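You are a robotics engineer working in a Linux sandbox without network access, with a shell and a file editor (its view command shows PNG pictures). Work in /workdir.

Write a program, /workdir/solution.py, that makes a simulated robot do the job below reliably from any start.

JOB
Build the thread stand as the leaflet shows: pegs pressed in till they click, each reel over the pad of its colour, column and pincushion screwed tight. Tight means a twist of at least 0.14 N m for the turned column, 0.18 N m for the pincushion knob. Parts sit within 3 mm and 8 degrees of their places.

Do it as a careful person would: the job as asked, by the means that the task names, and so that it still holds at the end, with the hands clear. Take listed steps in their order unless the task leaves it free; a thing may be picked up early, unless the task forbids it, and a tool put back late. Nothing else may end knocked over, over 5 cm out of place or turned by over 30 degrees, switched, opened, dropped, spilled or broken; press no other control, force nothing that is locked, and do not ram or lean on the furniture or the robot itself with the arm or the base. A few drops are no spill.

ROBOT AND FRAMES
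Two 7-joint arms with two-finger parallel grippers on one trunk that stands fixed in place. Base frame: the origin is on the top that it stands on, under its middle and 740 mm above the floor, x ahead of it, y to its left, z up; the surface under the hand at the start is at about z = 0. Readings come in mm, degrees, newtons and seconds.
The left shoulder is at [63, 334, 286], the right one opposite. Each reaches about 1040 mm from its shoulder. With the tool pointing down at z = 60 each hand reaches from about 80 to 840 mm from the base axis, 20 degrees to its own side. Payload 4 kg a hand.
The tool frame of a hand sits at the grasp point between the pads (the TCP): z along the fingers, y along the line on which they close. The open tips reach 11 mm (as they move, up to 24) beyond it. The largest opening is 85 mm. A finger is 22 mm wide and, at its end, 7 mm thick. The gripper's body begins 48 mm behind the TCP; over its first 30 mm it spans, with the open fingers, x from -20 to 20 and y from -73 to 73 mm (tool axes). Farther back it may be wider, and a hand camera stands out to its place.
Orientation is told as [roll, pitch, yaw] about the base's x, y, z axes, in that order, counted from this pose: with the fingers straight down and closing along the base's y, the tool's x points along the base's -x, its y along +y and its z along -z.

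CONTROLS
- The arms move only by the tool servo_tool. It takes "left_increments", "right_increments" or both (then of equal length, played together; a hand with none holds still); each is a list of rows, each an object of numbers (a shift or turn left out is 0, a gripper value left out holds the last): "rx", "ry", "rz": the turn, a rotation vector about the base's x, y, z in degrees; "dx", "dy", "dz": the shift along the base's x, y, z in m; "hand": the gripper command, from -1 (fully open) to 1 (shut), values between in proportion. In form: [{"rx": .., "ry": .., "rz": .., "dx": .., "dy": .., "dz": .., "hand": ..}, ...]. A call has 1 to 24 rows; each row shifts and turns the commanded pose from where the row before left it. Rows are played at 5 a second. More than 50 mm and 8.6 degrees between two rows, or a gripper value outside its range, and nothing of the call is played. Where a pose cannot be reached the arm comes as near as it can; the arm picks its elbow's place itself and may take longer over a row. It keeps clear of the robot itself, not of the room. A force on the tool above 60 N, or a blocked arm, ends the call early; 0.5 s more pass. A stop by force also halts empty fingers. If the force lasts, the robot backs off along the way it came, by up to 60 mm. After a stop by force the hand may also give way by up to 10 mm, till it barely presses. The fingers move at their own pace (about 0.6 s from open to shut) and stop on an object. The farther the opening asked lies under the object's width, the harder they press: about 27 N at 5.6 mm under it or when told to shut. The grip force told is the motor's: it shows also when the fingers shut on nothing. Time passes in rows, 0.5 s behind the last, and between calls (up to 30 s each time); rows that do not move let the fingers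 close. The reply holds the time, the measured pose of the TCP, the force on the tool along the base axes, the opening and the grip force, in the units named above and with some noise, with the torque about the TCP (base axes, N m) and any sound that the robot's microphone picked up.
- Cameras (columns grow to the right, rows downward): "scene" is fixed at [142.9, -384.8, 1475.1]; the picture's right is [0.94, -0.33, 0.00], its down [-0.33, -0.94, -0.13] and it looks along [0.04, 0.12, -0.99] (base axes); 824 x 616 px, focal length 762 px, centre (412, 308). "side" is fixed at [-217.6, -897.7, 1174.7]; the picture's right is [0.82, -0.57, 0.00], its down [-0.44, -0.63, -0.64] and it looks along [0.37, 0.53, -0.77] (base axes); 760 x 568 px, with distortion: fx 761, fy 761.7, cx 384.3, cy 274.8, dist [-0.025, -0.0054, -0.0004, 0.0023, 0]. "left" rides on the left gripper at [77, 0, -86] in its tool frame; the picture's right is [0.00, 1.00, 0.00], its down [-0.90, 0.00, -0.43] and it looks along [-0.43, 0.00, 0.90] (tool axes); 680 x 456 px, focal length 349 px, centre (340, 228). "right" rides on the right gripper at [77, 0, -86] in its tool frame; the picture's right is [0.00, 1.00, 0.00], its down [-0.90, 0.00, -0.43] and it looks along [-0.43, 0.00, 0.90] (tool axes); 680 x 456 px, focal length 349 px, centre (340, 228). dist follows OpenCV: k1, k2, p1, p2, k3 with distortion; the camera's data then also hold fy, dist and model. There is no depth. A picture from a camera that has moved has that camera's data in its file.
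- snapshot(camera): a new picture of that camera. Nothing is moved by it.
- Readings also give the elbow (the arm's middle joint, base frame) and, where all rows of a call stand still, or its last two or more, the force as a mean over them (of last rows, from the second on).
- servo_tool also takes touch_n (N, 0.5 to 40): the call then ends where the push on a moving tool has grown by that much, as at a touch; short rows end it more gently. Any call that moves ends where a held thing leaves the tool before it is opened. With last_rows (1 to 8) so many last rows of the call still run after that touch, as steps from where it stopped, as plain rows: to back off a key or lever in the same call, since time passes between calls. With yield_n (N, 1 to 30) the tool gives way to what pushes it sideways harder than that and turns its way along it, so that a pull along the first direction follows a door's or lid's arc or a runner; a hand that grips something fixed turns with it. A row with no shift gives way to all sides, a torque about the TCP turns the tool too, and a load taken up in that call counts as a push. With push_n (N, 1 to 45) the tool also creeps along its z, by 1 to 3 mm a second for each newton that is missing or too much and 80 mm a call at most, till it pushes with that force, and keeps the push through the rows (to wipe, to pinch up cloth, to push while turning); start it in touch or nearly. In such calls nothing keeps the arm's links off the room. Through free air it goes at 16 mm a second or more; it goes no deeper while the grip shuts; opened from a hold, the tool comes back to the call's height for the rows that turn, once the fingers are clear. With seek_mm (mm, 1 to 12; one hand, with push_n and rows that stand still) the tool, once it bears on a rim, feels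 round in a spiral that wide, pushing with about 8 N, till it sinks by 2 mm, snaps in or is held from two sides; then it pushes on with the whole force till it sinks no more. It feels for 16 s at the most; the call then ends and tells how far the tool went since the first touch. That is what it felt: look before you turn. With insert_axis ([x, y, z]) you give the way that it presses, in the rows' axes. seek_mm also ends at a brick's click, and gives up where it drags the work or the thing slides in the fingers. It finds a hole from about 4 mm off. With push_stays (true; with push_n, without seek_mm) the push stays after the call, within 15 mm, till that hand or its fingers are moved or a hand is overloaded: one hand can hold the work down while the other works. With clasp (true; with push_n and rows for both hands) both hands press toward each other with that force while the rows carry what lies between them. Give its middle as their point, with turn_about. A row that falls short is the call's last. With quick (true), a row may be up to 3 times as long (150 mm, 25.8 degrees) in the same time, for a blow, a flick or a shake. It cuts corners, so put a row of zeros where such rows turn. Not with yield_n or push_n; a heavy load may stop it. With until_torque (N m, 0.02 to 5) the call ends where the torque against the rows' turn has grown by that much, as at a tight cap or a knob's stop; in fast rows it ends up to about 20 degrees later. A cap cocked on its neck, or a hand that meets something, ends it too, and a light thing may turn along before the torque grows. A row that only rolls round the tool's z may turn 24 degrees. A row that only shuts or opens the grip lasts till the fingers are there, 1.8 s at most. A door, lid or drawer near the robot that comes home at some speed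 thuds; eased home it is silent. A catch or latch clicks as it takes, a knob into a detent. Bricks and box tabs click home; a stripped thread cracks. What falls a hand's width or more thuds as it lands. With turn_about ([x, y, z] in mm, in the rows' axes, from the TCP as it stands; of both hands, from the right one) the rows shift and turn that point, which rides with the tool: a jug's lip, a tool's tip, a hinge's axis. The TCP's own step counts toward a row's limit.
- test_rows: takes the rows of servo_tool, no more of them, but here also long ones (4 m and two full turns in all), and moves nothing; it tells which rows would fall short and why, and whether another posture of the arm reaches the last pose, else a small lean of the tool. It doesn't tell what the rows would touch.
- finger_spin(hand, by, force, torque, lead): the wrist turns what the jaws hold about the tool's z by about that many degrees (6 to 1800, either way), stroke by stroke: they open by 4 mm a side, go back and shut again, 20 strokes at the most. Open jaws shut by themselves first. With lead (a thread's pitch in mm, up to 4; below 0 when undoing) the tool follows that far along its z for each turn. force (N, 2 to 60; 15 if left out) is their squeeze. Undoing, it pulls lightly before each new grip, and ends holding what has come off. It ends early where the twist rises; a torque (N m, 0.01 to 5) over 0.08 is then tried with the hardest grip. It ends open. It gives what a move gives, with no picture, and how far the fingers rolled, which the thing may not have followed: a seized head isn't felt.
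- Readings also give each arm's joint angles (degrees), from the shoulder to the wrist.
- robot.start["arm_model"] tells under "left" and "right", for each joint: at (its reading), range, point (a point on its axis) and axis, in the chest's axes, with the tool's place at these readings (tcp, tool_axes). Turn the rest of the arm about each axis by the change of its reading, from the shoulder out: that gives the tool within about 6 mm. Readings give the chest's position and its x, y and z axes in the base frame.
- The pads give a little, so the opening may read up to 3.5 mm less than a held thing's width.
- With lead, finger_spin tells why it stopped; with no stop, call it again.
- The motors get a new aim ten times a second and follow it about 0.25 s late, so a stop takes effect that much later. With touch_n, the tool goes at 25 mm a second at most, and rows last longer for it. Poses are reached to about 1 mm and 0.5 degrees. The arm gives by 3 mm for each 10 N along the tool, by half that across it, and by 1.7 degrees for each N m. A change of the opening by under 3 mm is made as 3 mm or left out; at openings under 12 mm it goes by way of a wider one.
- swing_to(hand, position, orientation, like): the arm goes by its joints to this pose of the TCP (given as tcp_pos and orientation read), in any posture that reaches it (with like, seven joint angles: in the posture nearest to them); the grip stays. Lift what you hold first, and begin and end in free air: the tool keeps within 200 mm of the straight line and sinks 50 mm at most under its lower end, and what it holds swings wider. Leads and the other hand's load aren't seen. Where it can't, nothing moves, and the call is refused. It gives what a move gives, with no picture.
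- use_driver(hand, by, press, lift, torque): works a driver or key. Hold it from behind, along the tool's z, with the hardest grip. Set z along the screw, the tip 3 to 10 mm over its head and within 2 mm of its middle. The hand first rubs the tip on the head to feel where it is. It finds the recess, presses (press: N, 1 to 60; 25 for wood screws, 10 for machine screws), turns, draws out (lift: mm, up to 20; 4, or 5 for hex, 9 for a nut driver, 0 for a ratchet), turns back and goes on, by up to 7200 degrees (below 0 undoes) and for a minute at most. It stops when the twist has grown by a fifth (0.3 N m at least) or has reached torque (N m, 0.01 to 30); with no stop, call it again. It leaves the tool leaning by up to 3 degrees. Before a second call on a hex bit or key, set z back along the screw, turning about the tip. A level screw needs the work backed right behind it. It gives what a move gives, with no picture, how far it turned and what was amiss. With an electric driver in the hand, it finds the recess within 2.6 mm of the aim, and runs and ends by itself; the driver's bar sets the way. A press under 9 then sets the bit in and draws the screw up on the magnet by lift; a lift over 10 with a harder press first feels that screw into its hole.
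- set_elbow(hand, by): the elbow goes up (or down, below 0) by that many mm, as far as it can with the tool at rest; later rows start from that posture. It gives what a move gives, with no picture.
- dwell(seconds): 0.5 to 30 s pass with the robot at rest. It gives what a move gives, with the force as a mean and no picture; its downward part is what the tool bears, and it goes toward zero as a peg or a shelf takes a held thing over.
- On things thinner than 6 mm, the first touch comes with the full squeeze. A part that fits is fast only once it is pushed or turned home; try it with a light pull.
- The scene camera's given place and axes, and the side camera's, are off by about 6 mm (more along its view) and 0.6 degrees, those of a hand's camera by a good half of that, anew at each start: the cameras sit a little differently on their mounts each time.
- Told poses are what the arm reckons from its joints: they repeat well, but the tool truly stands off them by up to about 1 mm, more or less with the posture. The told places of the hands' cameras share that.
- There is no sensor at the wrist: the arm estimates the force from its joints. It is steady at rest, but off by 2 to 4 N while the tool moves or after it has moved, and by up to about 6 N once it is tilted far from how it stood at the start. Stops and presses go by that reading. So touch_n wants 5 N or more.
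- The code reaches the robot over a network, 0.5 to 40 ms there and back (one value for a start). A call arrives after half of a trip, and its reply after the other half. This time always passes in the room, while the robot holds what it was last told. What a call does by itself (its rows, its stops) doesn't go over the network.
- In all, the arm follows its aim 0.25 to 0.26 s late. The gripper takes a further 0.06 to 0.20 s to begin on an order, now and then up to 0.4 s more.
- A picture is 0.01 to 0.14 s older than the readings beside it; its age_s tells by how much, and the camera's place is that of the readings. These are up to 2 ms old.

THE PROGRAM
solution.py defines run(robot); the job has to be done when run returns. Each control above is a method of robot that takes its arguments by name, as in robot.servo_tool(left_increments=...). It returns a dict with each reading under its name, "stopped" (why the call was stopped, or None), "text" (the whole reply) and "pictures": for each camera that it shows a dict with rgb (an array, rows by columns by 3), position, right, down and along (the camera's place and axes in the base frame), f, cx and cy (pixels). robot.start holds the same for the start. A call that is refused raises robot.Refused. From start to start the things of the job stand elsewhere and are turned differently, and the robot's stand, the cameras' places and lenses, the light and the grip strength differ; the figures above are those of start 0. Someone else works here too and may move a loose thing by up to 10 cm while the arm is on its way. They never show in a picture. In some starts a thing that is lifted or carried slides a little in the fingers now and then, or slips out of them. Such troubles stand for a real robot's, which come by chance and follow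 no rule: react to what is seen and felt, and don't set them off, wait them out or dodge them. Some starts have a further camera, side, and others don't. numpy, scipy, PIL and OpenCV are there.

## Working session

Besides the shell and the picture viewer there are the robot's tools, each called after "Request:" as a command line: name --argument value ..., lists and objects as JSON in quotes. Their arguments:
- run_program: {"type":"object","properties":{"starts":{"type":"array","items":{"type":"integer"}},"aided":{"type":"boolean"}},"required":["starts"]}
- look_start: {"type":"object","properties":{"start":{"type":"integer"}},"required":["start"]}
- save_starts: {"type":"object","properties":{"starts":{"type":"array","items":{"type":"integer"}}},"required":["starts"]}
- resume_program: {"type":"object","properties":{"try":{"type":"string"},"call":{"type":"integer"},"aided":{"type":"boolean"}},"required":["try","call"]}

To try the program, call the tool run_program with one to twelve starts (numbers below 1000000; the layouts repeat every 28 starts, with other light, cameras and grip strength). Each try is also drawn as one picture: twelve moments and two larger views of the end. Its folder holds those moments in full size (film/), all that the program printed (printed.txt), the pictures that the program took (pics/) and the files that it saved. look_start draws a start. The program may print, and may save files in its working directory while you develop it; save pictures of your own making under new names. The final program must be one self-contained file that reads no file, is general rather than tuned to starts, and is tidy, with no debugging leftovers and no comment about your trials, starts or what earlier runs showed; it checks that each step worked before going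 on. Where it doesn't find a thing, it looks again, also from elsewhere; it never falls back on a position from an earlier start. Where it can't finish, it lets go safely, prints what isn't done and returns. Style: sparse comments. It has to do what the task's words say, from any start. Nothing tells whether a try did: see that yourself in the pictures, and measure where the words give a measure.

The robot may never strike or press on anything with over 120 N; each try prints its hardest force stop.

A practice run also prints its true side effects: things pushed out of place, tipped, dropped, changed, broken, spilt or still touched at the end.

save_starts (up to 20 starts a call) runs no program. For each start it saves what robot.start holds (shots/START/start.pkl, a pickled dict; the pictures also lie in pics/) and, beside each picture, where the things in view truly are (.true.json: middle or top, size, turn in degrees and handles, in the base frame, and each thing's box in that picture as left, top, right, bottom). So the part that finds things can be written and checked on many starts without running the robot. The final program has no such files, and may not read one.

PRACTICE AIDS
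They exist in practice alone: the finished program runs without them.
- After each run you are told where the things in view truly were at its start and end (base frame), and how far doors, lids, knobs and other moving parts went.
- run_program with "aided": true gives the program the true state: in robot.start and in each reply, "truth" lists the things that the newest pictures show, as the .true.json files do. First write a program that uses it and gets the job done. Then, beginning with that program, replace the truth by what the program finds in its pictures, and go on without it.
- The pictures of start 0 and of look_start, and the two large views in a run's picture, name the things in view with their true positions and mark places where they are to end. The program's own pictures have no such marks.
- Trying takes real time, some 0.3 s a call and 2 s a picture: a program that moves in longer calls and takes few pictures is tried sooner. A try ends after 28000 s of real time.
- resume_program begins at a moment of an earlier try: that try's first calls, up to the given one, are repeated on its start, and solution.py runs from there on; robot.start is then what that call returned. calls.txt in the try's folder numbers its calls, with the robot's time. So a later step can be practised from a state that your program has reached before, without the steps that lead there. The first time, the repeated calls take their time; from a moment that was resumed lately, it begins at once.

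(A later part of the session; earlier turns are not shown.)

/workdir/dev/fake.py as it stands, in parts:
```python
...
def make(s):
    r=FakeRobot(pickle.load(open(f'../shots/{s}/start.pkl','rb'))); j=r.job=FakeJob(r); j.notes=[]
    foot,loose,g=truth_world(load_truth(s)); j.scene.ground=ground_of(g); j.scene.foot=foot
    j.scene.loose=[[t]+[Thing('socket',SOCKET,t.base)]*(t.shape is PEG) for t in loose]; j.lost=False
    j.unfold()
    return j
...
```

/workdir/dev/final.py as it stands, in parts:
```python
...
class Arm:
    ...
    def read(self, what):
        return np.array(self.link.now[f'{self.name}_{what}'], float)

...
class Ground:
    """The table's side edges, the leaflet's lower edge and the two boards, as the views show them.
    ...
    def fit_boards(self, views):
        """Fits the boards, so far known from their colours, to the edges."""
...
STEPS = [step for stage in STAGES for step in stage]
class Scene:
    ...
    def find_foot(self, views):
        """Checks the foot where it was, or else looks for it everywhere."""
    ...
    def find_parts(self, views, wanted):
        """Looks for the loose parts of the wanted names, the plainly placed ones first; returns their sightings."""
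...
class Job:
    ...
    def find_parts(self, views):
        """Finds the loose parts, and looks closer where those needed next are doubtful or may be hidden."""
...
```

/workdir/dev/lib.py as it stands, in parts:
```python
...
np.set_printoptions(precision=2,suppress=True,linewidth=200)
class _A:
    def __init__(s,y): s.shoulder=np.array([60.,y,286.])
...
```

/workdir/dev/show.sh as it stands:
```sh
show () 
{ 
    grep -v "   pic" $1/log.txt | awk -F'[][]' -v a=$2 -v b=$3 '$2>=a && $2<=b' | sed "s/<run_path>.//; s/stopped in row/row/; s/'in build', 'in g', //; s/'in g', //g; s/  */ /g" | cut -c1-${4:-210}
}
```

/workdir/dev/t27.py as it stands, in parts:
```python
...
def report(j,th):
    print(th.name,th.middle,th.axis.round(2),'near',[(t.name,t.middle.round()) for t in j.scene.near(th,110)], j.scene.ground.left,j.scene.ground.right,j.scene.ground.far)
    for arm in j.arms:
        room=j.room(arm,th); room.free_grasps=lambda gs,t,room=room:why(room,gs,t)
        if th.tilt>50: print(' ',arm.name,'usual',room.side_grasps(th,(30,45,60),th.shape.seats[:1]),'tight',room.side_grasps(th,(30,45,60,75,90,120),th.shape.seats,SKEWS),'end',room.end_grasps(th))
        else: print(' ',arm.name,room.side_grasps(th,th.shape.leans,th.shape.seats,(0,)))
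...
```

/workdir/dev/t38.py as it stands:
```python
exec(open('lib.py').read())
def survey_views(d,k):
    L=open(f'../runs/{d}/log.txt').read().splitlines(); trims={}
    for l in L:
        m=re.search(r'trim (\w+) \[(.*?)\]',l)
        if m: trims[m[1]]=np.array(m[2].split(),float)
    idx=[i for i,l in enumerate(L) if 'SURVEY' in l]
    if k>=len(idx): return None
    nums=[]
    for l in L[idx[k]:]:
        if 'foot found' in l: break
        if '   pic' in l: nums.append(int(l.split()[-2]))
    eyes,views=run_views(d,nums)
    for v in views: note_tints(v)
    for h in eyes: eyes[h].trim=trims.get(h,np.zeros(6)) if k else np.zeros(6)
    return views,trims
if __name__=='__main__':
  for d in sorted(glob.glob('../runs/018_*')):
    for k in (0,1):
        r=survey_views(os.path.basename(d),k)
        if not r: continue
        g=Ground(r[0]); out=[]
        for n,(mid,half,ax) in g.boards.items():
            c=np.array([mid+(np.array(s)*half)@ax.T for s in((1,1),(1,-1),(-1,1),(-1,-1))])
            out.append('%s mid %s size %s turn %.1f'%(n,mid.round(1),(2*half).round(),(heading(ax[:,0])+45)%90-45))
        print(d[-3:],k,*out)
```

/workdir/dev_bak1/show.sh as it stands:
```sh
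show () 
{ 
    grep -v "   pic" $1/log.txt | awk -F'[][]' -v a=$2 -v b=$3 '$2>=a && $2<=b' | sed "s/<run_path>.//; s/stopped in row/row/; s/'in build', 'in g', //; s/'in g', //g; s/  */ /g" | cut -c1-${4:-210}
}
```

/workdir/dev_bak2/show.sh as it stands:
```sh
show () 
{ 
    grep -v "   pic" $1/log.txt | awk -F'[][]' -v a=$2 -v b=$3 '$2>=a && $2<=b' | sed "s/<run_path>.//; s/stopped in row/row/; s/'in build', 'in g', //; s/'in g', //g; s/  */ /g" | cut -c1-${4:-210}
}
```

```bash
cd /workdir/dev; cat p1_geom.py; cat p2c_scene.py
```

```text
"""Builds the thread stand: five pegs, five reels, the column, the pin dish and the pincushion knob.

Lengths are in mm, angles in degrees. Every part is a solid of revolution, placed by the middle of its
underside (base) and its axis. A pose of a hand is a pair (TCP position, matrix of the tool's axes).
"""
import collections
import copy
import itertools

import cv2
import numpy as np
from scipy import ndimage
from scipy.optimize import linear_sum_assignment
from scipy.spatial.transform import Rotation

UP, SIDEWAYS = np.array([0.0, 0.0, 1.0]), np.array([0.0, 1.0, 0.0])
LEVEL = np.diag([-1.0, 1.0, -1.0])
DOWNWARD = np.diag([1.0, -1.0, -1.0])

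COLOURS = ('red', 'yellow', 'green', 'blue', 'white')
BOARD_SIZE, BOARD_TOP = np.array([260.0, 270.0]), 8.0
FOOT_RADIUS, FOOT_TOP, STUD_TOP = 78.0, 22.0, 35.0
PAD_CIRCLE, PAD_TOP = 55.0, 32.0
PITCH = 1.25

# log red/green, log blue/green and log brightness over the table's; then the spreads of saturation, hue and brightness
MATERIALS = {
    'table': (-0.08, 0.00, -0.05, 0.02, 0.02, 0.30), 'tray': (-0.13, 0.15, 0.10, 0.025, 0.02, 0.30),
    'wood': (0.18, -0.30, -0.10, 0.06, 0.03, 0.35), 'walnut': (0.15, -0.02, -0.75, 0.11, 0.09, 0.30),
    'brass': (0.22, -0.80, -0.15, 0.22, 0.06, 0.45), 'steel': (0.00, 0.03, -0.05, 0.04, 0.04, 0.40),
    'hole': (0.20, -0.30, -1.60, 0.40, 0.35, 0.50), 'red': (0.72, -0.06, -0.70, 0.24, 0.07, 0.35),
    'yellow': (0.20, -0.85, -0.50, 0.25, 0.05, 0.35), 'green': (-0.30, -0.40, -0.80, 0.16, 0.10, 0.35),
    'blue': (-0.18, 0.45, -0.80, 0.14, 0.09, 0.38), 'white': (0.04, -0.06, -0.10, 0.05, 0.03, 0.35),
    'red pad': (0.82, 0.00, -0.25, 0.18, 0.03, 0.25), 'yellow pad': (0.17, -0.93, 0.08, 0.22, 0.04, 0.20),
    'green pad': (-0.43, -0.39, -0.35, 0.13, 0.04, 0.25), 'blue pad': (-0.28, 0.52, -0.25, 0.11, 0.04, 0.22),
    'white pad': (0.00, 0.00, 0.38, 0.025, 0.025, 0.18)}


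class Trouble(Exception):
    """A step did not work, but may on another attempt."""


class Stopped(Trouble):
    """An arm met something where free air was expected."""


class GiveUp(Exception):
    """The job cannot be finished."""


def unit(v):
    return v / np.linalg.norm(v, axis=-1, keepdims=True)


def about(axis, degrees):
    return Rotation.from_rotvec(np.multiply.outer(degrees, axis), degrees=True).as_matrix()


def rotvec(R):
    return Rotation.from_matrix(R).as_rotvec(degrees=True)


def angle(a, b):
    return np.degrees(np.arccos(np.clip(np.dot(a, b), -1, 1)))


def wrap(degrees):
    return (degrees + 180) % 360 - 180


def heading(v):
    return np.degrees(np.arctan2(v[..., 1], v[..., 0]))


def flat(degrees):
    a = np.radians(degrees)
    return np.stack([np.cos(a), np.sin(a), np.zeros_like(a)], -1)


def gap(a, b):
    return np.linalg.norm((np.asarray(a) - b)[..., :2], axis=-1)


def frame(axis):
    """Axes whose z is the given one and whose y is level."""
    y = np.cross(UP, axis)
    y = unit(y) if np.linalg.norm(y) > 1e-6 else SIDEWAYS
    return np.column_stack([np.cross(y, axis), y, axis])


def align(a, b):
    """The smallest turn that takes direction a to direction b."""
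    n = np.cross(a, b)
    return about(unit(n), angle(a, b)) if np.linalg.norm(n) > 1e-9 else np.eye(3)


class Shape:
    """Outline: (radius, height, material up to the next corner), from the underside out, up and in.

    key: the material to search for; lies: its tilt when on its side; seats: heights at which the pads can take it,
    the usual one first; width: what the jaws then read; leans: how far the tool may lean from its axis when upright.
    """

    def __init__(self, outline, key=None, lies=None, seats=(), width=None, leans=(0,)):
        self.corners = np.array([c[:2] for c in outline], float)
        self.materials = [c[2] for c in outline[:-1]]
        self.radius, self.height = self.corners.max(0)
        self.key, self.lies = key, lies
        self.seats, self.width, self.leans, self.plain = seats, width, leans, self
        self.reversible = np.allclose(self.corners[::-1] * [1, -1] + [0, self.height], self.corners)
        slopes = heading(np.diff(self.corners, axis=0))
        self.rims = [corner for i, corner in enumerate(self.corners[1:-1])
                     if wrap(slopes[i + 1] - slopes[i]) > 38 or self.materials[i] != self.materials[i + 1]]
        self.cloud = self.surface(7.0)[0]
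        self.patches = self.surface(np.clip(self.radius / 4, 3.0, 10.0))
        self.section = np.zeros((int(self.height * 5) + 5, int(self.radius * 5) + 5), np.uint8)
        cv2.fillPoly(self.section, [np.round(self.corners * 5 + [0, 1]).astype(np.int32)], 1)
        self.section = cv2.erode(self.section, np.ones((3, 3), np.uint8)).astype(bool)

    def endwise(self):
        """The same shape, as the jaws take it by its two ends."""
        shape = copy.copy(self)
        shape.width = self.height
        return shape

    def contains(self, local):
        rows, columns = self.section.shape
        return self.section[np.clip(local[..., 2] * 5 + 1.5, 0, rows - 1).astype(int),
                            np.minimum(np.hypot(local[..., 0], local[..., 1]) * 5 + 0.5, columns - 1).astype(int)]

    def surface(self, step):
        """Points, normals, areas and material numbers, about a step apart."""
        out = []
        for i, (a, b) in enumerate(zip(self.corners, self.corners[1:])):
            length = np.linalg.norm(b - a)
            rings = int(np.ceil(length / step))
            out_r, out_z = (b - a)[::-1] * [1, -1] / length
            for k in range(rings):
                r, z = a + (b - a) * (k + 0.5) / rings
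                n = max(6, int(2 * np.pi * r / step))
                ring = flat((np.arange(n) + k % 2 / 2) * 360 / n)
                out.append((ring * r + UP * z, ring * out_r + UP * out_z, np.full(n, 2 * np.pi * r * length / rings / n),
                            np.full(n, list(MATERIALS).index(self.materials[i]))))
        return [np.concatenate(column) for column in zip(*out)]


def reel_shape(colour):
    return Shape([(0, 0.8, 'hole'), (4.3, 0.8, 'wood'), (16, 0, 'wood'), (16, 5, 'wood'), (14.8, 5, colour), (14.8, 41, 'wood'),
                  (16, 41, 'wood'), (16, 46, 'wood'), (4.3, 45.2, 'hole'), (0, 45.2, None)],
                 key=colour, lies=90.0, seats=(32, 23, 39), width=32, leans=(0, 10, 20, 30, 45, 60))


PEG = Shape([(0, 0, 'wood'), (2.8, 0, 'wood'), (4, 1.2, 'wood'), (4, 66.8, 'wood'), (2.8, 68, 'wood'), (0, 68, None)],
            key='wood', lies=90.0, seats=(54, 34, 41, 47, 61), width=8, leans=(0, 10, 20, 30, 40))
SOCKET = Shape([(0, 0, 'wood'), (9.5, 0, 'wood'), (9.5, 16, 'wood'), (5.1, 16, 'hole'), (0, 16, None)])
COLUMN = Shape([(0, 0, 'walnut'), (11.8, 0, 'walnut'), (11.8, 16, 'walnut'), (8.8, 22, 'walnut'), (8.8, 45, 'walnut'),
                (12.2, 52, 'walnut'), (12.2, 85, 'walnut'), (3.9, 85, 'steel'), (3.9, 109, 'steel'), (0, 109, None)],
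               key='walnut', lies=90.0, seats=(72, 58, 65, 80, 8), width=24.7, leans=(0, 10, 20, 30))
DISH = Shape([(0, 0, 'hole'), (4.1, 0, 'brass'), (48, 0, 'brass'), (48, 9, 'brass'), (45, 9, 'brass'), (45, 3, 'brass'),
              (12, 3, 'brass'), (12, 16, 'brass'), (4.1, 16, 'hole'), (0, 16, None)],
             key='brass', seats=(12,), width=24, leans=(0, 8, 15))
KNOB = Shape([(0, 0, 'walnut'), (14.7, 0, 'walnut'), (14.7, 12, 'walnut'), (17.6, 12, 'walnut'), (17.6, 21.5, 'red'),
              (23.2, 33, 'red'), (19.8, 45, 'red'), (9.5, 49.5, 'red'), (0, 50, None)],
             key='red', lies=76.0, seats=(35,), width=46, leans=(0, 10, 20))
DISC = Shape([(0, 0, 'walnut'), (77.6, 0, 'walnut'), (77.6, 18.5, 'walnut'), (71, FOOT_TOP, 'walnut'), (3.9, FOOT_TOP, 'steel'),
              (3.9, STUD_TOP, 'steel'), (0, STUD_TOP, None)], key='walnut')
REELS = {c: reel_shape(c) for c in COLOURS}
PADS = {c: Shape([(0, 0, c), (19.6, 0, c), (19.6, 10, c + ' pad'), (4.1, 9.2, 'hole'), (0, 9.2, None)]) for c in COLOURS}


class Thing:
    def __init__(self, name, shape, base, axis=UP):
        self.name, self.shape = name, shape
        self.base, self.axis = np.array(base, float), np.array(axis, float)

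    def at(self, base, axis=None):
        return Thing(self.name, self.shape, base, self.axis if axis is None else axis)

    def carried(self, pose):
        return self.at(pose[0] + pose[1] @ self.base, pose[1] @ self.axis)

    def relative(self, pose):
        return self.at((self.base - pose[0]) @ pose[1], self.axis @ pose[1])

    def flipped(self):
        return self.at(self.top, -self.axis)

    @property
    def top(self):
        return self.base + self.axis * self.shape.height

    @property
    def middle(self):
        return self.base + self.axis * self.shape.height / 2

    @property
    def tilt(self):
        return angle(self.axis, UP)

    def cloud(self):
        return self.base + self.shape.cloud @ frame(self.axis).T

    def hides(self, points, eye):
        """Which of the points lie behind this thing, seen from the eye."""
        axes = frame(self.axis)
        local, rays = (points - self.base) @ axes, unit(eye - points) @ axes
        reach = np.hypot(self.shape.radius, self.shape.height / 2)
        offset = UP * self.shape.height / 2 - local
        nearest = (offset * rays).sum(1)
        hidden = ((offset ** 2).sum(1) - nearest ** 2 < reach ** 2) & (nearest > -reach)
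        steps = np.maximum(nearest[hidden] - reach, 0.8)[:, None] + np.arange(0, 2 * reach, 1.5)
        hidden[hidden] = self.shape.contains(local[hidden, None] + rays[hidden, None] * steps[..., None]).any(1)
        return hidden

    def contour(self, place, step):
        """Points and tangents of the rims and of the outline, seen from a place."""
        axes, shape = frame(self.axis), self.shape
        eye = (place - self.base) @ axes
        points, tangents = [], []
        for r, z in shape.rims:
            n = int(np.clip(2 * np.pi * r / step, 10, 72))
            turns = (np.arange(n) + 0.5) * 360 / n
            points.append(flat(turns) * r + UP * z)
            tangents.append(flat(turns + 90))
        for a, b in zip(shape.corners, shape.corners[1:]):
            dr, dz = b - a
            cosine = (a[0] + dr / dz * (eye[2] - a[1])) / max(np.hypot(*eye[:2]), 1e-6) if dz > 2 else 1
            if abs(cosine) < 0.97:
                n = int(np.ceil(dz / step))
                r, z = (a + (b - a) * ((np.arange(n) + 0.5) / n)[:, None]).T
                for out in flat(heading(eye) + np.degrees(np.arccos(cosine)) * np.array([1, -1])):
                    points.append(out * r[:, None] + UP * z[:, None])
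                    tangents.append(np.tile(unit(out * dr + UP * dz), (n, 1)))
        return self.base + np.concatenate(points) @ axes.T, np.concatenate(tangents) @ axes.T


class Board:
    """A board's middle on the table and the heading of its first side. It can be fitted like a thing."""

    def __init__(self, base, turn, size=BOARD_SIZE):
        self.base = self.middle = np.array(base, float)
        self.turn, self.axis, self.half = turn, flat(turn), np.asarray(size) / 2
        self.axes = about(UP, turn)[:, :2]
        self.corners = self.base + (np.array([[1, 1], [-1, 1], [-1, -1], [1, -1]]) * self.half) @ self.axes.T

    def covers(self, points, margin):
        return (abs((points - self.base) @ self.axes) < self.half + margin).all(-1)

    def hides(self, points, eye):
        return np.zeros(len(points), bool)

    def contour(self, place, step):
        points, tangents = [], []
        for a, b in zip(self.corners, np.roll(self.corners, -1, 0)):
            for height in (BOARD_TOP, 0.0)[:1 + (np.cross(place - a, b - a)[2] > 0)]:
                points.append(np.linspace(a, b, int(self.half[0] / step) + 3)[1:-1] + UP * height)
                tangents.append(np.tile(unit(b - a), (len(points[-1]), 1)))
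        return np.concatenate(points), np.concatenate(tangents)


class Foot:
    """The foot's middle on the table and the heading of its first pad."""

    def __init__(self, base, turn):
        self.base, self.turn = np.array(base, float), turn

    def place(self, colour=None):
        if colour is None:
            return self.base.copy()
        return self.base + PAD_CIRCLE * flat(self.turn + 72.0 * COLOURS.index(colour))

    def pieces(self):
        pads = [Thing(c + ' pad', PADS[c], self.place(c) + UP * FOOT_TOP) for c in COLOURS]
        return [Thing('foot', DISC, self.base)] + pads


# ---------------------------------------------------------------- the scene

class Step:
    """A part and its pad (None: the middle); the heights at which it enters, comes to rest and is home."""

    def __init__(self, name, shape, pad, entry, rest, home=None, twist=None):
        self.name, self.shape, self.pad = name, shape, pad
        self.entry, self.rest, self.home, self.twist = entry, rest, home or rest, twist

    def __str__(self):
        return f'peg in the {self.pad} pad' if self.shape is PEG else self.name

    def on(self, foot, height):
        return Thing(self.name, self.shape, foot.place(self.pad) + UP * height)


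# The leaflet's order; within a stage it is free.
STAGES = ([Step('peg', PEG, c, PAD_TOP, FOOT_TOP) for c in COLOURS],
          [Step(c + ' reel', REELS[c], c, 90.0, PAD_TOP) for c in COLOURS],
          [Step('column', COLUMN, None, STUD_TOP, 27.0, FOOT_TOP, twist=0.25)],
          [Step('dish', DISH, None, 131.0, 107.0)],
          [Step('knob', KNOB, None, 131.0, 130.0, 123.0, twist=0.35)])
STEPS = [step for stage in STAGES for step in stage]


class Scene:
    """Where things are believed to be. A loose part is a list: the part, then its socket if it has one."""

    def __init__(self):
        self.ground = self.foot = None
        self.loose, self.sockets, self.mounted = [], [], {}

    def stand(self, foot=None, without=None):
        foot = foot or self.foot
        return foot.pieces() + [step.on(foot, height) for step, height in self.mounted.items() if step is not without]

    def things(self, without=None):
        everything = self.stand() + self.sockets + [thing for part in self.loose for thing in part]
        return [thing for thing in everything if thing is not without]

    def near(self, thing, reach=170):
        return [other for other in self.things(thing) if gap(other.middle, thing.middle) < reach]

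    def find_foot(self, views):
        """Checks the foot where it was, or else looks for it everywhere."""
        def confirmed(foot):
            chosen = best_views(views, foot.base + UP * PAD_TOP, [])
            for slack in (7.0, 3.0):
                foot, support, _ = self.fitted_foot(foot, chosen, slack=slack)
            if support > (0.55 if all(view.eye.trim.any() for view in chosen) else 0.3) and likeness(self.stand(foot), chosen, self.ground)[0] > 0.7:
                self.foot = foot
            return self.foot is foot

        if self.foot and confirmed(self.foot):
            return True
        postures = [self.stand(Foot([0, 0, 0], turn)) for turn in np.arange(0, 360, 10.0)]
        for place in seeds(DISC, views, self.ground, [], 15)[:2]:
            for _ in range(3 if self.mounted else 1):
                chosen = best_views(views, place + UP * PAD_TOP, [])
                things = best_posture(postures, place, chosen, self.ground, []) if chosen else postures[0]
                place = things[0].base
            if chosen and confirmed(Foot(place, heading(things[1].base - place))):
                return True
        return False

    def fitted_foot(self, foot, views, others=(), slack=4.0, trimmed=False, without=None):
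        """The foot fitted to the views, the support for it, and the change to the camera's trim."""
        def moved(x):
            return Foot(foot.base + [x[0], x[1], 0], foot.turn + x[2])

        spread = [slack] * 3 + [3, 3, 7, 0.35, 0.35, 0.35] * trimmed
        x, support = fit(lambda x: self.stand(moved(x), without), spread, views, others, slack, trimmed)
        return moved(x), support, x[3:]

    def fit_foot(self, view, others, without=None):
        """Corrects the foot's place from a close view; False if it is not there."""
        foot, support, _ = self.fitted_foot(self.foot, [view], others, without=without)
        if support < 0.75:
            for shift in flat(np.arange(4) * 90.0) * 6:
                other = self.fitted_foot(Foot(self.foot.base + shift, self.foot.turn), [view], others, without=without)
                foot, support = other[:2] if other[1] > support + 0.04 else (foot, support)
        if support > 0.55:
            self.foot = foot
        return support > 0.55

    def open_steps(self):
        """The steps of the first unfinished stage whose parts are not on the stand."""
        return next(filter(None, ([step for step in stage if step not in self.mounted] for stage in STAGES)), [])

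    def seats(self, sockets, wanted):
        """For each socket and each open place of the stand, the parts that may stand in it."""
        yield from ([[Thing('peg', PEG, socket.base), socket]] for socket in sockets if 'peg' in wanted)
        shapes = {step.name: step.shape for step in self.open_steps()}
        for step in self.open_steps():
            yield [[Thing(name, shape, step.on(self.foot, step.rest + (shape is PEG)).base)] for name, shape in shapes.items()]

    def find_parts(self, views, wanted):
        """Looks for the loose parts of the wanted names, the plainly placed ones first; returns their sightings."""
        sockets = self.sockets + [socket for part in self.loose for socket in part[1:]]
        found, known, wanted, ground = [], self.stand(), list(wanted), self.ground

        def keep(new):
            for sighting in list(new):
                if sighting.part.name in wanted:
                    wanted.remove(sighting.part.name)
                    found.append(sighting)
                    known.extend(sighting.things)
                    explain(sighting.things, views, ground)

        for view in views:
            view.odds = None
        for options in self.seats(sockets, wanted):
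            chosen, near = surroundings(options[0][0].top, views, known)
            there = [Sighting(things, chosen, ground, near, seated=True) for things in options if chosen]
            keep(sighting for sighting in sorted(there, key=lambda sighting: -sighting.like)[:1] if sighting.clear)
        explain(self.stand() + sockets, views, ground)
        for thorough in (False, True):
            for name, shape in (('dish', DISH), ('knob', KNOB), ('column', COLUMN)):
                keep(sightings(name, shape, views, ground, known, 3 if thorough else 6, thorough) if name in wanted else [])
            keep(sort_reels([c for c in COLOURS if c + ' reel' in wanted], views, ground, known, thorough))
            for _ in range(wanted.count('peg') if thorough else int('peg' in wanted)):
                pegs = sightings('peg', PEG, views, ground, known, 4 if thorough else 10, thorough)
                keep(pegs[:1] if thorough else pegs)
        self.loose = [sighting.things for sighting in found]
        self.sockets = [socket for socket in sockets if all(gap(socket.base, t.base) > 15 for t in known if t.shape is SOCKET)]
        return found

    def adopt(self):
        """Counts a loose part that stands in its own place as put there; a peg is fitted anew, for its click."""
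        for step, part in itertools.product(self.open_steps(), list(self.loose)):
            thing = part[0]
            if (thing.name == step.name and step.shape is not PEG and thing.tilt < 8
                    and gap(thing.base, self.foot.place(step.pad)) < 4 and thing.base[2] < max(step.entry - 3, step.rest + 3)):
                self.mounted[step] = max(thing.base[2], step.home)
                self.loose.remove(part)

    def on_foot(self, thing):
        return gap(thing.cloud(), self.foot.base).min() < FOOT_RADIUS - 5
```

```bash
cd /workdir/dev; cat t27.py; cat fake.py; grep -n "pic" ../runs/024_start135/log.txt | awk -F'[][]' '$2>=353 && $2<=400'
```

```text
exec(open('fake.py').read().split("if __name__")[0])
def why(room, grasps, thing):
    c=collections.Counter(); arm=room.arm
    for g in grasps:
        pose,holds=g.reach(thing,room.ground)
        if not holds: c['nohold']+=1; continue
        if pose[1][2,2]>=-0.4: c['flat']+=1; continue
        if not np.isfinite(arm.strain(*pose)): c['joint']+=1; continue
        r=room.clearance(pose,g.gape,g.shape.width)
        if r<0:
            t,b=room.things,room.robot; far=np.array([[9e3,9e3,9e3]]); tag=[]
            room.things=far; 
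            if room.clearance(pose,g.gape,g.shape.width)>=0: tag='things'
            else:
                room.things=t; room.robot=far
                if room.clearance(pose,g.gape,g.shape.width)>=0: tag='robot'
                else:
                    room.things=far
                    tag='both' if room.clearance(pose,g.gape,g.shape.width)>=0 else 'ground/wall'
            room.things,room.robot=t,b; c[tag]+=1; continue
        poses=[(pose[0]+Grasp.way(pose)*s,pose[1]) for s in np.linspace(0,rise(thing),4)]
        if not room.fits(poses): c['fits']+=1; continue
        if room.shaft(pose,Grasp.way(pose),rise(thing),g.gape,g.shape.width)<0: c['shaft']+=1; continue
        c['ok']+=1
    return dict(c)
def report(j,th):
    print(th.name,th.middle,th.axis.round(2),'near',[(t.name,t.middle.round()) for t in j.scene.near(th,110)], j.scene.ground.left,j.scene.ground.right,j.scene.ground.far)
    for arm in j.arms:
        room=j.room(arm,th); room.free_grasps=lambda gs,t,room=room:why(room,gs,t)
        if th.tilt>50: print(' ',arm.name,'usual',room.side_grasps(th,(30,45,60),th.shape.seats[:1]),'tight',room.side_grasps(th,(30,45,60,75,90,120),th.shape.seats,SKEWS),'end',room.end_grasps(th))
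        else: print(' ',arm.name,room.side_grasps(th,th.shape.leans,th.shape.seats,(0,)))
if __name__=='__main__':
    j=make(18); sc=j.scene
    sc.loose=[p for p in sc.loose if p[0].name in ('green reel','column','dish','knob')]
    th=next(p[0] for p in sc.loose if p[0].name=='green reel'); report(j,th)
    sc.mounted={s:s.home for s in STEPS[:10] if s.name!='green reel'}
    print([(g.arm.name,g.lean,t) for g,t in itertools.islice(j.plans(STEPS[7],th),5)])
import time,sys,os,pickle
for f in ('p1_geom','p3_arm','p2a_view','p2b_find','p2c_scene','p4_plan','p5_job','truthlib'):
    exec(compile(open(f+'.py').read(),f+'.py','exec'))
np.set_printoptions(precision=1,suppress=True,linewidth=200)
def ground_of(g):
    G=Ground.__new__(Ground); G.right,G.left,G.far=g.right-10,g.left-20,g.far+3
    G.boards={n:Board([*b[:2],0],0.) for n,b in zip(('tray','wood'),g.b)}
    return G
class FakeRobot:
    class Refused(Exception): pass
    def __init__(s,start): s.start=start; s.job=None; s.t=0
    def put(s,arm,p,R,w=None):
        o={f'{arm.name}_tcp_pos':p,f'{arm.name}_orientation':Rotation.from_matrix(R@LEVEL).as_euler('xyz',degrees=True),f'{arm.name}_elbow':arm.posture(p,R)[1],f'{arm.name}_joint angles':arm.posture(p,R)[0],'text':'heard: snap torque asked for','stopped':None}
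        if w is not None: o[f'{arm.name}_width']=w
        return o
    def arm(s,k): return next(a for a in s.job.arms if a.name+'_increments' in k or k.get('hand')==a.name)
    def servo_tool(s,**k):
        a=s.arm(k); p,R=a.pose; w=None
        for r in k[a.name+'_increments']:
            p=p+1000*np.array([r['dx'],r['dy'],r['dz']]); R=Rotation.from_rotvec([r['rx'],r['ry'],r['rz']],degrees=True).as_matrix()@R
            if 'hand' in r: w=max((1-r['hand'])*42.5, s.job.want if r['hand']==1 else 0)
            s.t+=.2
        o=s.put(a,p,R,w)
        if k.get('touch_n')==5 and not a.held: return dict(o,stopped='touch',**{a.name+'_tcp_pos':p+UP*5})
        return o
    def test_rows(s,**k): return dict(text='')
    def swing_to(s,**k): return s.put(s.arm(k),np.array(k['position']),Rotation.from_euler('xyz',k['orientation'],degrees=True).as_matrix()@LEVEL)
    def finger_spin(s,**k): return dict(text='torque asked for')
class FakeJob(Job):
    want=0; notes=[]
    def look(s,arm): return None
    def survey(s):
        s.lost=False; s.notes.append('SURVEY')
    def close_in(s,g,part): s.want=g.shape.width; s.notes.append('%s%s:%s%s%d'%(part[0].name[:3],'*'*int(part[0].tilt>50),'E'*(type(g) is EndGrasp),g.arm.name[0],g.lean))
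    def aim_at(s,*a): pass
    def check_seat(s,*a): pass
    def put_down(s,arm,t): r=Job.put_down(s,arm,t); s.notes+=['STAND' if t.tilt<50 else 'RELAY']*r; return r
    def regrip(s,arm,step): s.notes.append('regrip'); return Job.regrip(s,arm,step)
    def route(s,arm,pose,opening=None):
        r=Job.route(s,arm,pose,opening)
        if r is None: s.notes.append('NOROUTE-'+sys._getframe(1).f_code.co_name+'-'+sys._getframe(2).f_code.co_name); s.bad=(arm,arm.aim,pose,opening,arm.held)
        return r
fit_held=lambda held,*a:(held,1)
def make(s):
    r=FakeRobot(pickle.load(open(f'../shots/{s}/start.pkl','rb'))); j=r.job=FakeJob(r); j.notes=[]
    foot,loose,g=truth_world(load_truth(s)); j.scene.ground=ground_of(g); j.scene.foot=foot
    j.scene.loose=[[t]+[Thing('socket',SOCKET,t.base)]*(t.shape is PEG) for t in loose]; j.lost=False
    j.unfold()
    return j
if __name__=='__main__':
  for s in (map(int,sys.argv[1:]) if sys.argv[1:] else range(28)):
    j=make(s); t0=time.time()
    for arm in j.arms:
        n=0; base=j.scene.foot.base; outward=heading(base-arm.shoulder)
        for roll,height in ((0,230),(-75,170),(75,155)):
            n+=any(j.go(arm,upright(base+out*flat(outward)+UP*height,outward+roll),JAW_SPAN) for out in (10,45,80))
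        if n<3: j.notes.append(f'CAL{n}')
    j.unfold=lambda:None
    try: j.build(); j.finish()
    except GiveUp as e: j.notes.append('GIVEUP '+str(e))
    print(s,' '.join(j.notes),'%.0fs'%(time.time()-t0),flush=True)
154:[359]    pic 40 left
156:[363]    pic 41 left
158:[367]    pic 42 left
159:[368]    pic 43 left
160:[371]    pic 44 right
161:[372]    pic 45 right
162:[374]    pic 46 right
163:[375]    pic 47 right
164:[377]    pic 48 left
166:[381]    pic 49 left
171:[394]    pic 50 left
```

```bash
cd /workdir/dev; cat > t42.py <<'E'
exec(open('t27.py').read().split("if __name__=='__main__':\n    j=make")[0])
exec(open('data.py').read()); exec("class _A:"+open('lib.py').read().split("class _A:")[1])
exec(open('t38.py').read().split("\n",1)[1].split("if __name__")[0])
def setup(d,k,done):
    s=int(d.split('start')[1]); j=make(s%28); sc=j.scene
    views,trims=survey_views(d,k); sc.ground=Ground(views); sc.mounted={x:x.home for x in done}
    sc.sockets=[p[1] for p in sc.loose if len(p)>1]; assert sc.find_foot(views); sc.ground.fit_boards(views)
    found=sc.find_parts(views,[x.name for x in STEPS if x not in sc.mounted])
    return j,found,views
j,found,views=setup('024_start135',2,[s for s in STEPS[:10] if s.name!='blue reel'])
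th=next(f.part for f in found if f.part.name=='blue reel'); print(j.arms[0].shoulder); report(j,th)
pickle.dump((th.base,th.axis),open('/tmp/r135.pkl','wb'))
out=[]
for v in views:
    if v.name=='left': out.append(v.tag)
print(out)
E
OMP_NUM_THREADS=1 python t42.py; cd ../runs/024_start135/pics; ls | sort -n | sed -n '1,400p' | grep png | tr '\n' ' ' | cut -c1-1500
```

```text
[ 59.9 329.8 285.7]
blue reel [ 61.5 399.8  15.6] [-0.9  0.5  0. ] near [] 825.0 -455.0 425.0
  left usual {'nohold': 56, 'flat': 4, 'ground/wall': 3, 'joint': 9} tight {'nohold': 1596, 'flat': 60, 'ground/wall': 45, 'joint': 450, 'robot': 6, 'both': 3} end {'joint': 240, 'ground/wall': 30}
  right usual {'nohold': 56, 'flat': 4, 'joint': 6, 'ground/wall': 2, 'robot': 3, 'both': 1} tight {'nohold': 1596, 'flat': 60, 'joint': 336, 'robot': 127, 'ground/wall': 32, 'both': 9} end {'joint': 180, 'ground/wall': 15, 'robot': 75}
['332_left', '335_left', '337_left', '339_left', '350_left', '352_left']
000_left.png 000_right.png 000_scene.png 000_side.png 010_left.png 012_left.png 015_left.png 017_left.png 019_right.png 021_right.png 024_right.png 026_right.png 028_left.png 032_left.png 037_left.png 042_left.png 047_left.png 054_right.png 057_right.png 062_right.png 067_right.png 076_right.png 091_right.png 100_right.png 111_right.png 125_right.png 133_right.png 148_right.png 156_right.png 160_right.png 172_right.png 186_right.png 194_right.png 208_right.png 219_right.png 227_right.png 232_left.png 243_left.png 253_left.png 256_left.png 264_left.png 270_left.png 273_left.png 284_left.png 287_left.png 291_left.png 293_left.png 295_right.png 297_right.png 299_right.png 301_right.png 303_left.png 306_left.png 311_left.png 318_left.png 328_left.png 332_left.png 335_left.png 337_left.png 339_left.png 341_right.png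 344_right.png 346_right.png 348_right.png 350_left.png 352_left.png 354_right.png 356_right.png 358_right.png 361_right.png 363_left.png 366_left.png 368_left.png 370_left.png 372_left.png 375_left.png 378_right.png 381_right.png 383_right.png 385_right.png 388_left.png 391_left.png 393_left.png 395_left.png 397_left.png 399_left.png 402_right.png 404_right.png 406_right.png 408_right.png 411_left.png 414_left.png 417_left.png 419_left.png 421_left.png 425_left.png 427_right.png 429_right.png 431_right.png 433_right.png 435_left.png 438_left.png 440_left.png 442_left.png 445_left.png 448_left.png 450_right.png 452_right.png 454_right.png 456_right.png 459_left.png 463_
```

```bash
cd /workdir/runs/024_start135/pics; python - <<'E'
import cv2,numpy as np
ims=[cv2.imread(f+'.png') for f in ('352_left','350_left','339_left','399_left')]
cv2.imwrite('/workdir/my/m1.png',np.vstack([np.hstack(ims[:2]),np.hstack(ims[2:])]))
E
```

```text
(no output)
```

View /workdir/my/m1.png

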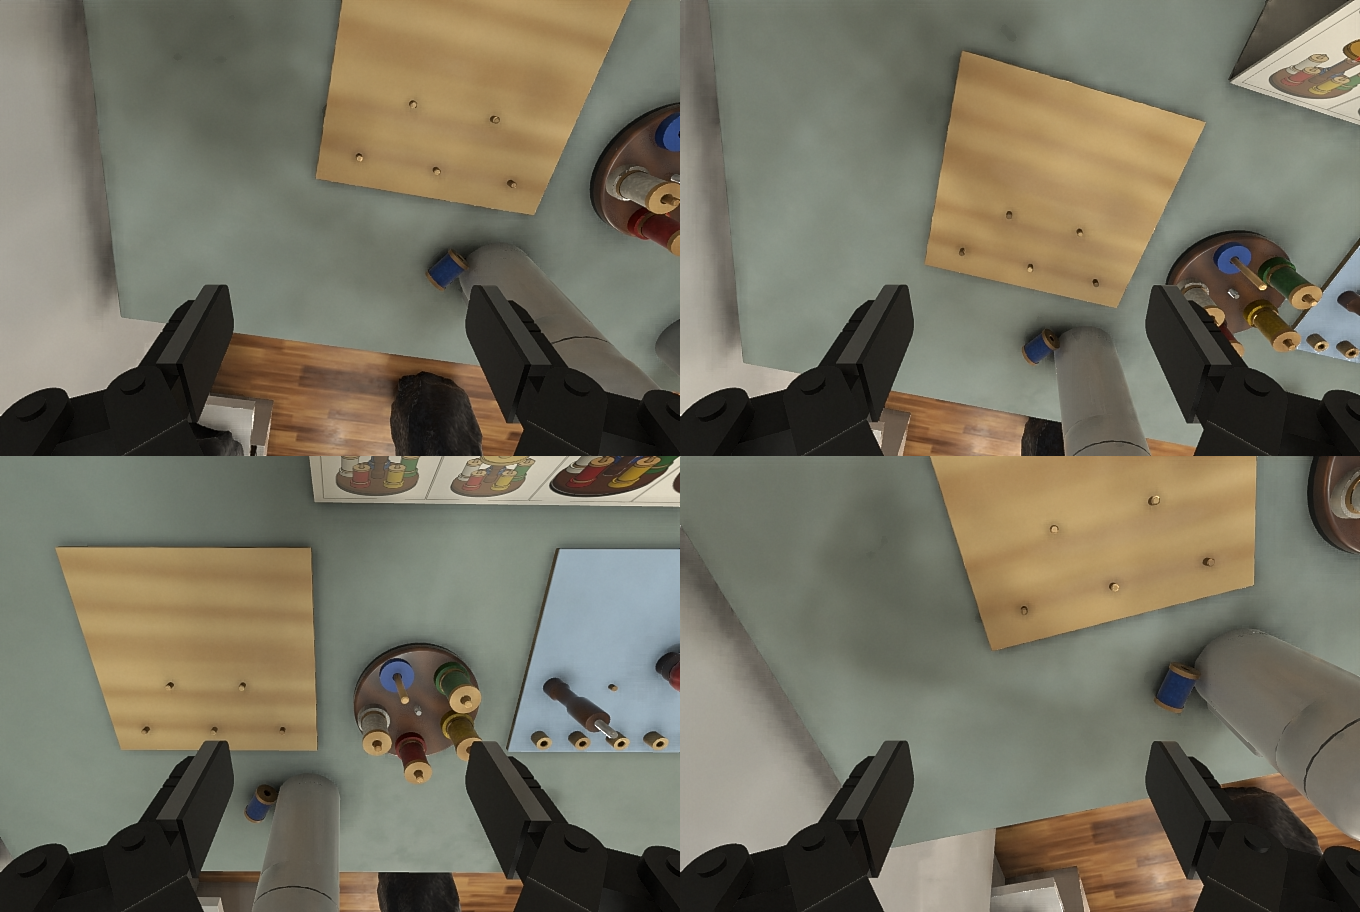

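```bash
cd /workdir/runs; . ../dev/show.sh; grep -n TROUBLE 024_start126/log.txt 024_start129/log.txt 024_start130/log.txt 024_start133/log.txt | cut -c1-220; show 024_start126 0 9999 200 | grep -B9 -A3 "fell short" | cut -c1-200
```

```text
024_start126/log.txt:120:[322] TROUBLE <run_path>.Trouble: the left arm fell short ['in build', 'in g', 'in install', 'in fetch', 'in g', 'in put_down', 'in g', 'in carry', 'in go', 'in travel']
024_start126/log.txt:260:[338] TROUBLE <run_path>.Trouble: the left arm fell short ['in build', 'in g', 'in install', 'in mount', 'in put_aside', 'in <genexpr>', 'in g', 'in put_down', 'in travel']
024_start126/log.txt:272:[362] TROUBLE <run_path>.Trouble: the yellow reel is not where it was ['in build', 'in g', 'in install', 'in fetch', 'in pick_up', 'in g', 'in close_in']
024_start126/log.txt:293:[412] TROUBLE <run_path>.Trouble: the green reel is not where it was ['in build', 'in g', 'in install', 'in fetch', 'in pick_up', 'in g', 'in close_in']
024_start129/log.txt:79:[284] TROUBLE <run_path>.Trouble: the peg is not where it was ['in build', 'in g', 'in install', 'in fetch', 'in pick_up', 'in g', 'in close_in']
024_start129/log.txt:157:[453] TROUBLE <run_path>.Trouble: the peg is not to be seen ['in build', 'in g', 'in install', 'in fetch', 'in pick_up', 'in options']
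024_start129/log.txt:192:[583] TROUBLE <run_path>.Trouble: the peg is not to be seen ['in build', 'in g', 'in install', 'in fetch', 'in pick_up', 'in options']
024_start130/log.txt:206:[592] TROUBLE <run_path>.Trouble: the knob is not where it was ['in build', 'in g', 'in install', 'in fetch', 'in pick_up', 'in g', 'in close_in']
024_start133/log.txt:151:[375] TROUBLE <run_path>.Trouble: there is no way to bring the green reel to the stand ['in build', 'in g', 'in install', 'in mount']
[280] #169 servo_tool l {'touch_n': 7.0} [ 275.1 -271.8 136.7] F [0.2 0.2 1.3] Tz 0.05 w 31.5 
[286] #173 servo_tool l {'touch_n': 7.0} [ 275.4 -272.9 75.6] F [-1.8 1.2 6.3] Tz 0.06 w 31.5 
[290] foot foot [ 281.2 -218.3 17.5] t0.0 err [ 1.2 -1.3 -0.5] tt0 turn -95.7 [0.93]
[290] height 32.5 red reel [ 275.5 -273.5 55.5] t0.0 err [ 0.5 -0.5 -0.5] tt0 [0.55, 0.37, 0.33, 0.37, 0.45, 0.46, 0.45, 0.5, 0.48, 0.36, 0.31, 0.3]
[290] STEP yellow reel call 177
[302] grasp left spin 0.0 lean 60 False 39 q [ 47. 30. -3. 124. 9. 56. 5.]
[302] refit yellow reel [214.5 219.7 15.5] t89.8 err [ 0.5 -0.3 -0.5] tt90 S0.97 moved [-1.3 -0.1 -0.2] 2
[306] #181 servo_tool l {'touch_n': 7.0} [214.9 199.1 34. ] F [-0.8 0.4 0.8] Tz 0.15 w 58.4 
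[309] put_down [ 95. -625. 0.] [0. 0. 1.]
[322] TROUBLE Trouble: the left arm fell short ['in install', 'in fetch', 'in put_down', 'in carry', 'in go', 'in travel']
[323] STEP yellow reel call 187
[323] carried [ 331.6 -240.4 32. ] spin None w 30.9 q [ 97. 78. -13. 29. 77. 41. -81.]
[323] put_down [ 95. -625. 0.] [0. 0. 1.]
--
[323] put_down [ 336.3 -766.3 19. ] [-0.7 0.7 -0. ]
[323] carried [ 336.3 -766.3 19. ] spin None w 30.9 q [ 97. 78. -13. 29. 77. 41. -81.]
[323] put_down [ 343. -750. 19.] [-1. 0. 0.]
[323] carried [ 343. -750. 19.] spin None w 30.9 q [ 97. 78. -13. 29. 77. 41. -81.]
[323] put_down [ 336.3 -733.7 19. ] [-0.7 -0.7 0. ]
[323] carried [ 336.3 -733.7 19. ] spin None w 30.9 q [ 97. 78. -13. 29. 77. 41. -81.]
[323] put_down [ 95. -27. 19.] [ 0. -1. 0.]
[335] carried [ 95. -27. 19.] spin 345.0 w 30.9 q [ 51. 68. -62. 77. 35. 92. -20.]
[335] held yellow reel [ 94. -52. 64.3] t75.2 err [ -0. -15. -2.7] tt92 base [-23.4 -0. 42.7] was [-29.1 -0. 39.4] tilt 44.0 S0.63 12
[338] TROUBLE Trouble: the left arm fell short ['in install', 'in mount', 'in put_aside', 'in <genexpr>', 'in put_down', 'in travel']
[340] STEP yellow reel call 194
[340] put_down [ 95. -50. 0.] [0. 0. 1.]
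[342] #195 set_elbow l {'by': 200} [127.5 -73. 167.1] F [-0.1 -1. 0. ] Tz 0.07 w 30.9 
```

```bash
cd /workdir/runs; . ../dev/show.sh; show 024_start129 0 9999 330 | grep -E "STEP peg|TROUBLE|parts|SURVEY|refit peg|grasp" | head -50 | cut -c1-330
```

```text
[22] SURVEY call 6
[93] parts 13 peg[228, -282, 42]/1?0.65 peg[225, -382, 42]/1 red[403, 111, 31]/1?0.68 kno[373, -284, 33]/1?0.68 dis[316, -480, 14]/8?0.70 peg[224, -332, 42]/2 peg[226, -432, 42]/1 peg[227, -232, 42]/1 whi[267, 268, 31]/1 gre[295, 362, 23]/0 blu[150, 142, 22]/1 yel[223, 373, 16]/90 col[302, -232, 62]/0 ground -710.0 580.0 467.5 1
[140] parts 13 peg[534, -94, 22]/55?0.80 peg[227, -429, 42]/0?0.60 red[403, 111, 31]/1?0.68 kno[372, -282, 33]/0 dis[315, -478, 15]/7?0.62 whi[267, 268, 31]/1 gre[295, 362, 23]/0 blu[150, 142, 22]/1 yel[223, 373, 16]/90 col[301, -229, 62]/0 peg[226, -279, 42]/0 peg[226, -379, 42]/0 peg[226, -229, 42]/0 ground -710.0 580.0 467.5 
[185] parts 11 peg[534, -94, 22]/55?0.80 red[403, 111, 31]/1?0.68 kno[371, -282, 33]/1?0.68 dis[315, -479, 14]/8?0.82 whi[267, 268, 31]/1 gre[295, 362, 23]/0 blu[150, 142, 22]/1 yel[223, 373, 16]/90 col[301, -229, 62]/0 peg[226, -279, 42]/0 peg[226, -229, 42]/0 ground -710.0 580.0 467.5 12
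[231] STEP peg in the red pad call 80
[235] grasp left spin 75.0 lean 0 False 54 q [ 70. 45. -6. 69. 4. 66. -20.]
[235] refit peg [ 226.2 -229.2 41.6] t0.3 err [ 1.2 0.8 -0.4] tt0 S0.90 moved [ 0.2 -0.2 -0.2] 2
[259] STEP peg in the yellow pad call 100
[262] grasp left spin 45.0 lean 0 False 54 q [ 71. 52. -9. 54. 7. 74. -13.]
[262] refit peg [ 226.9 -278. 41.4] t0.2 err [ 0.9 1. -0.6] tt0 S0.92 moved [ 0.5 1. -0.2] 2
[281] STEP peg in the green pad call 115
[284] grasp left spin 180.0 lean -45 False 54 q [ 28. 49. -19. 69. 8. 58. 44.]
[284] refit peg [532.8 -94.1 21.8] t54.5 err [198.8 -52.1 -34.2] tt0 S0.29 moved [-0.8 0.3 0.1] 2
[284] TROUBLE Trouble: the peg is not where it was ['in install', 'in fetch', 'in pick_up', 'in close_in']
[285] SURVEY call 118
[318] parts 10 red[403, 111, 31]/1 dis[316, -479, 15]/8?0.65 peg[226, -431, 42]/1 whi[267, 268, 30]/1 blu[151, 143, 22]/0 gre[295, 362, 22]/0 yel[223, 373, 16]/89 col[303, -231, 62]/0 kno[374, -283, 33]/2 peg[226, -381, 42]/1 ground -710.0 580.0 462.5 12
[378] parts 10 col[302, -231, 62]/0?0.67 dis[316, -479, 15]/8?0.65 peg[226, -431, 42]/1 red[401, 111, 30]/1 whi[267, 268, 30]/1 blu[150, 142, 22]/1 gre[295, 362, 22]/0 yel[223, 373, 16]/89 kno[373, -284, 33]/1 peg[226, -381, 42]/1 ground -710.0 580.0 462.5 12
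[378] STEP peg in the blue pad call 165
[403] grasp right spin 300.0 lean -20 False 54 q [ 12. 14. 28. 132. -2. 56. 13.]
[403] refit peg [ 223.9 -379.3 42.2] t2.8 err [-2.1 -0.3 0.2] tt0 S0.95 moved [-1.7 1.7 0.3] 2
[429] STEP peg in the white pad call 188
[433] grasp right spin 300.0 lean -20 False 54 q [ 2. 17. 31. 129. -2. 56. 21.]
[433] refit peg [ 223.7 -429.2 41.6] t1.8 err [-1.3 -1.2 -0.4] tt0 S0.97 moved [-2.3 1.8 0.1] 2
[453] STEP peg in the green pad call 204
[453] TROUBLE Trouble: the peg is not to be seen ['in install', 'in fetch', 'in pick_up', 'in options']
[455] SURVEY call 205
[480] parts 9 peg[501, 152, 34]/0?0.67 dis[316, -481, 13]/7?0.69 red[403, 111, 31]/1 whi[267, 268, 31]/1 blu[150, 143, 22]/0 gre[295, 362, 23]/0 yel[223, 373, 16]/90 col[303, -231, 62]/0 kno[375, -283, 33]/0 ground -710.0 580.0 462.5 12
[511] parts 9 peg[518, 57, 47]/48?0.63 dis[316, -481, 13]/7?0.69 whi[267, 268, 31]/1 red[402, 111, 30]/0 blu[150, 143, 22]/0 gre[295, 362, 23]/0 yel[223, 373, 16]/90 col[303, -231, 62]/0 kno[375, -283, 33]/0 ground -710.0 580.0 462.5 12
[537] parts 8 dis[316, -481, 13]/7?0.69 whi[267, 268, 31]/1 red[402, 111, 30]/0 blu[150, 143, 22]/0 gre[295, 362, 23]/0 yel[223, 373, 16]/90 col[303, -231, 62]/0 kno[375, -283, 33]/0 ground -710.0 580.0 462.5 12
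[583] STEP peg in the green pad call 264
[583] TROUBLE Trouble: the peg is not to be seen ['in install', 'in fetch', 'in pick_up', 'in options']
[585] SURVEY call 265
[618] parts 9 peg[506, 160, 26]/87?0.61 blu[150, 142, 22]/0?0.59 col[302, -230, 62]/1?0.55 kno[374, -284, 33]/2?0.64 dis[316, -480, 14]/8?0.71 red[403, 112, 31]/1 whi[267, 268, 30]/1 gre[294, 362, 23]/0 yel[223, 373, 16]/90 ground -710.0 580.0 470.0 12
[653] parts 8 blu[150, 142, 22]/0?0.59 col[302, -230, 62]/1?0.55 kno[374, -284, 33]/2?0.64 dis[316, -480, 14]/8?0.71 red[402, 111, 30]/0 whi[267, 268, 30]/1 gre[294, 362, 23]/0 yel[223, 373, 16]/90 ground -710.0 580.0 470.0 12
[708] parts 9 blu[150, 142, 23]/1 col[302, -231, 62]/1?0.67 kno[371, -283, 33]/1?0.57 dis[314, -479, 14]/8?0.92 whi[266, 268, 31]/1 red[402, 111, 30]/0 gre[294, 362, 23]/0 yel[223, 373, 16]/90 peg[225, -329, 42]/0 ground -710.0 580.0 470.0 12
[708] STEP peg in the green pad call 318
[738] grasp left spin 0.0 lean 0 False 54 q [ 71. 62. -20. 35. 18. 85. -15.]
[738] refit peg [ 227. -327.6 41.8] t0.3 err [ 1. 0.4 -0.2] tt0 S0.92 moved [ 2.3 1.6 -0.1] 2
[773] grasp left spin 255.0 lean 0 False 32 q [ 22. 29. -15. 110. 10. 43. 3.]
[819] grasp right spin 0.0 lean 60 False 23 q [ 58. 57. -41. 79. 69. 38. 124.]
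[856] grasp left spin 0.0 lean 0 False 32 q [-13. 25. 14. 118. -10. 38. 34.]
[885] grasp left spin 315.0 lean -10 False 32 q [ 2. 18. 12. 132. -5. 40. 9.]
[917] grasp right spin 180.0 lean 0 False 32 q [ 62. 38. -26. 97. 22. 49. -26.]
[944] grasp right spin 210.0 lean 0 False 32 q [ 67. 54. -10. 57. 10. 70. -58.]
[977] grasp left spin 225.0 lean 0 False 72 q [ 62. 48. -9. 61. 6. 72. -10.]
[1126] grasp right spin 75.0 lean -8 False 12 q [-27. 27. 12. 120. -11. 47. 33.]
[1151] grasp right spin 30.0 lean 0 False 35 q [ 4. 19. -6. 126. 2. 36. 9.]
```

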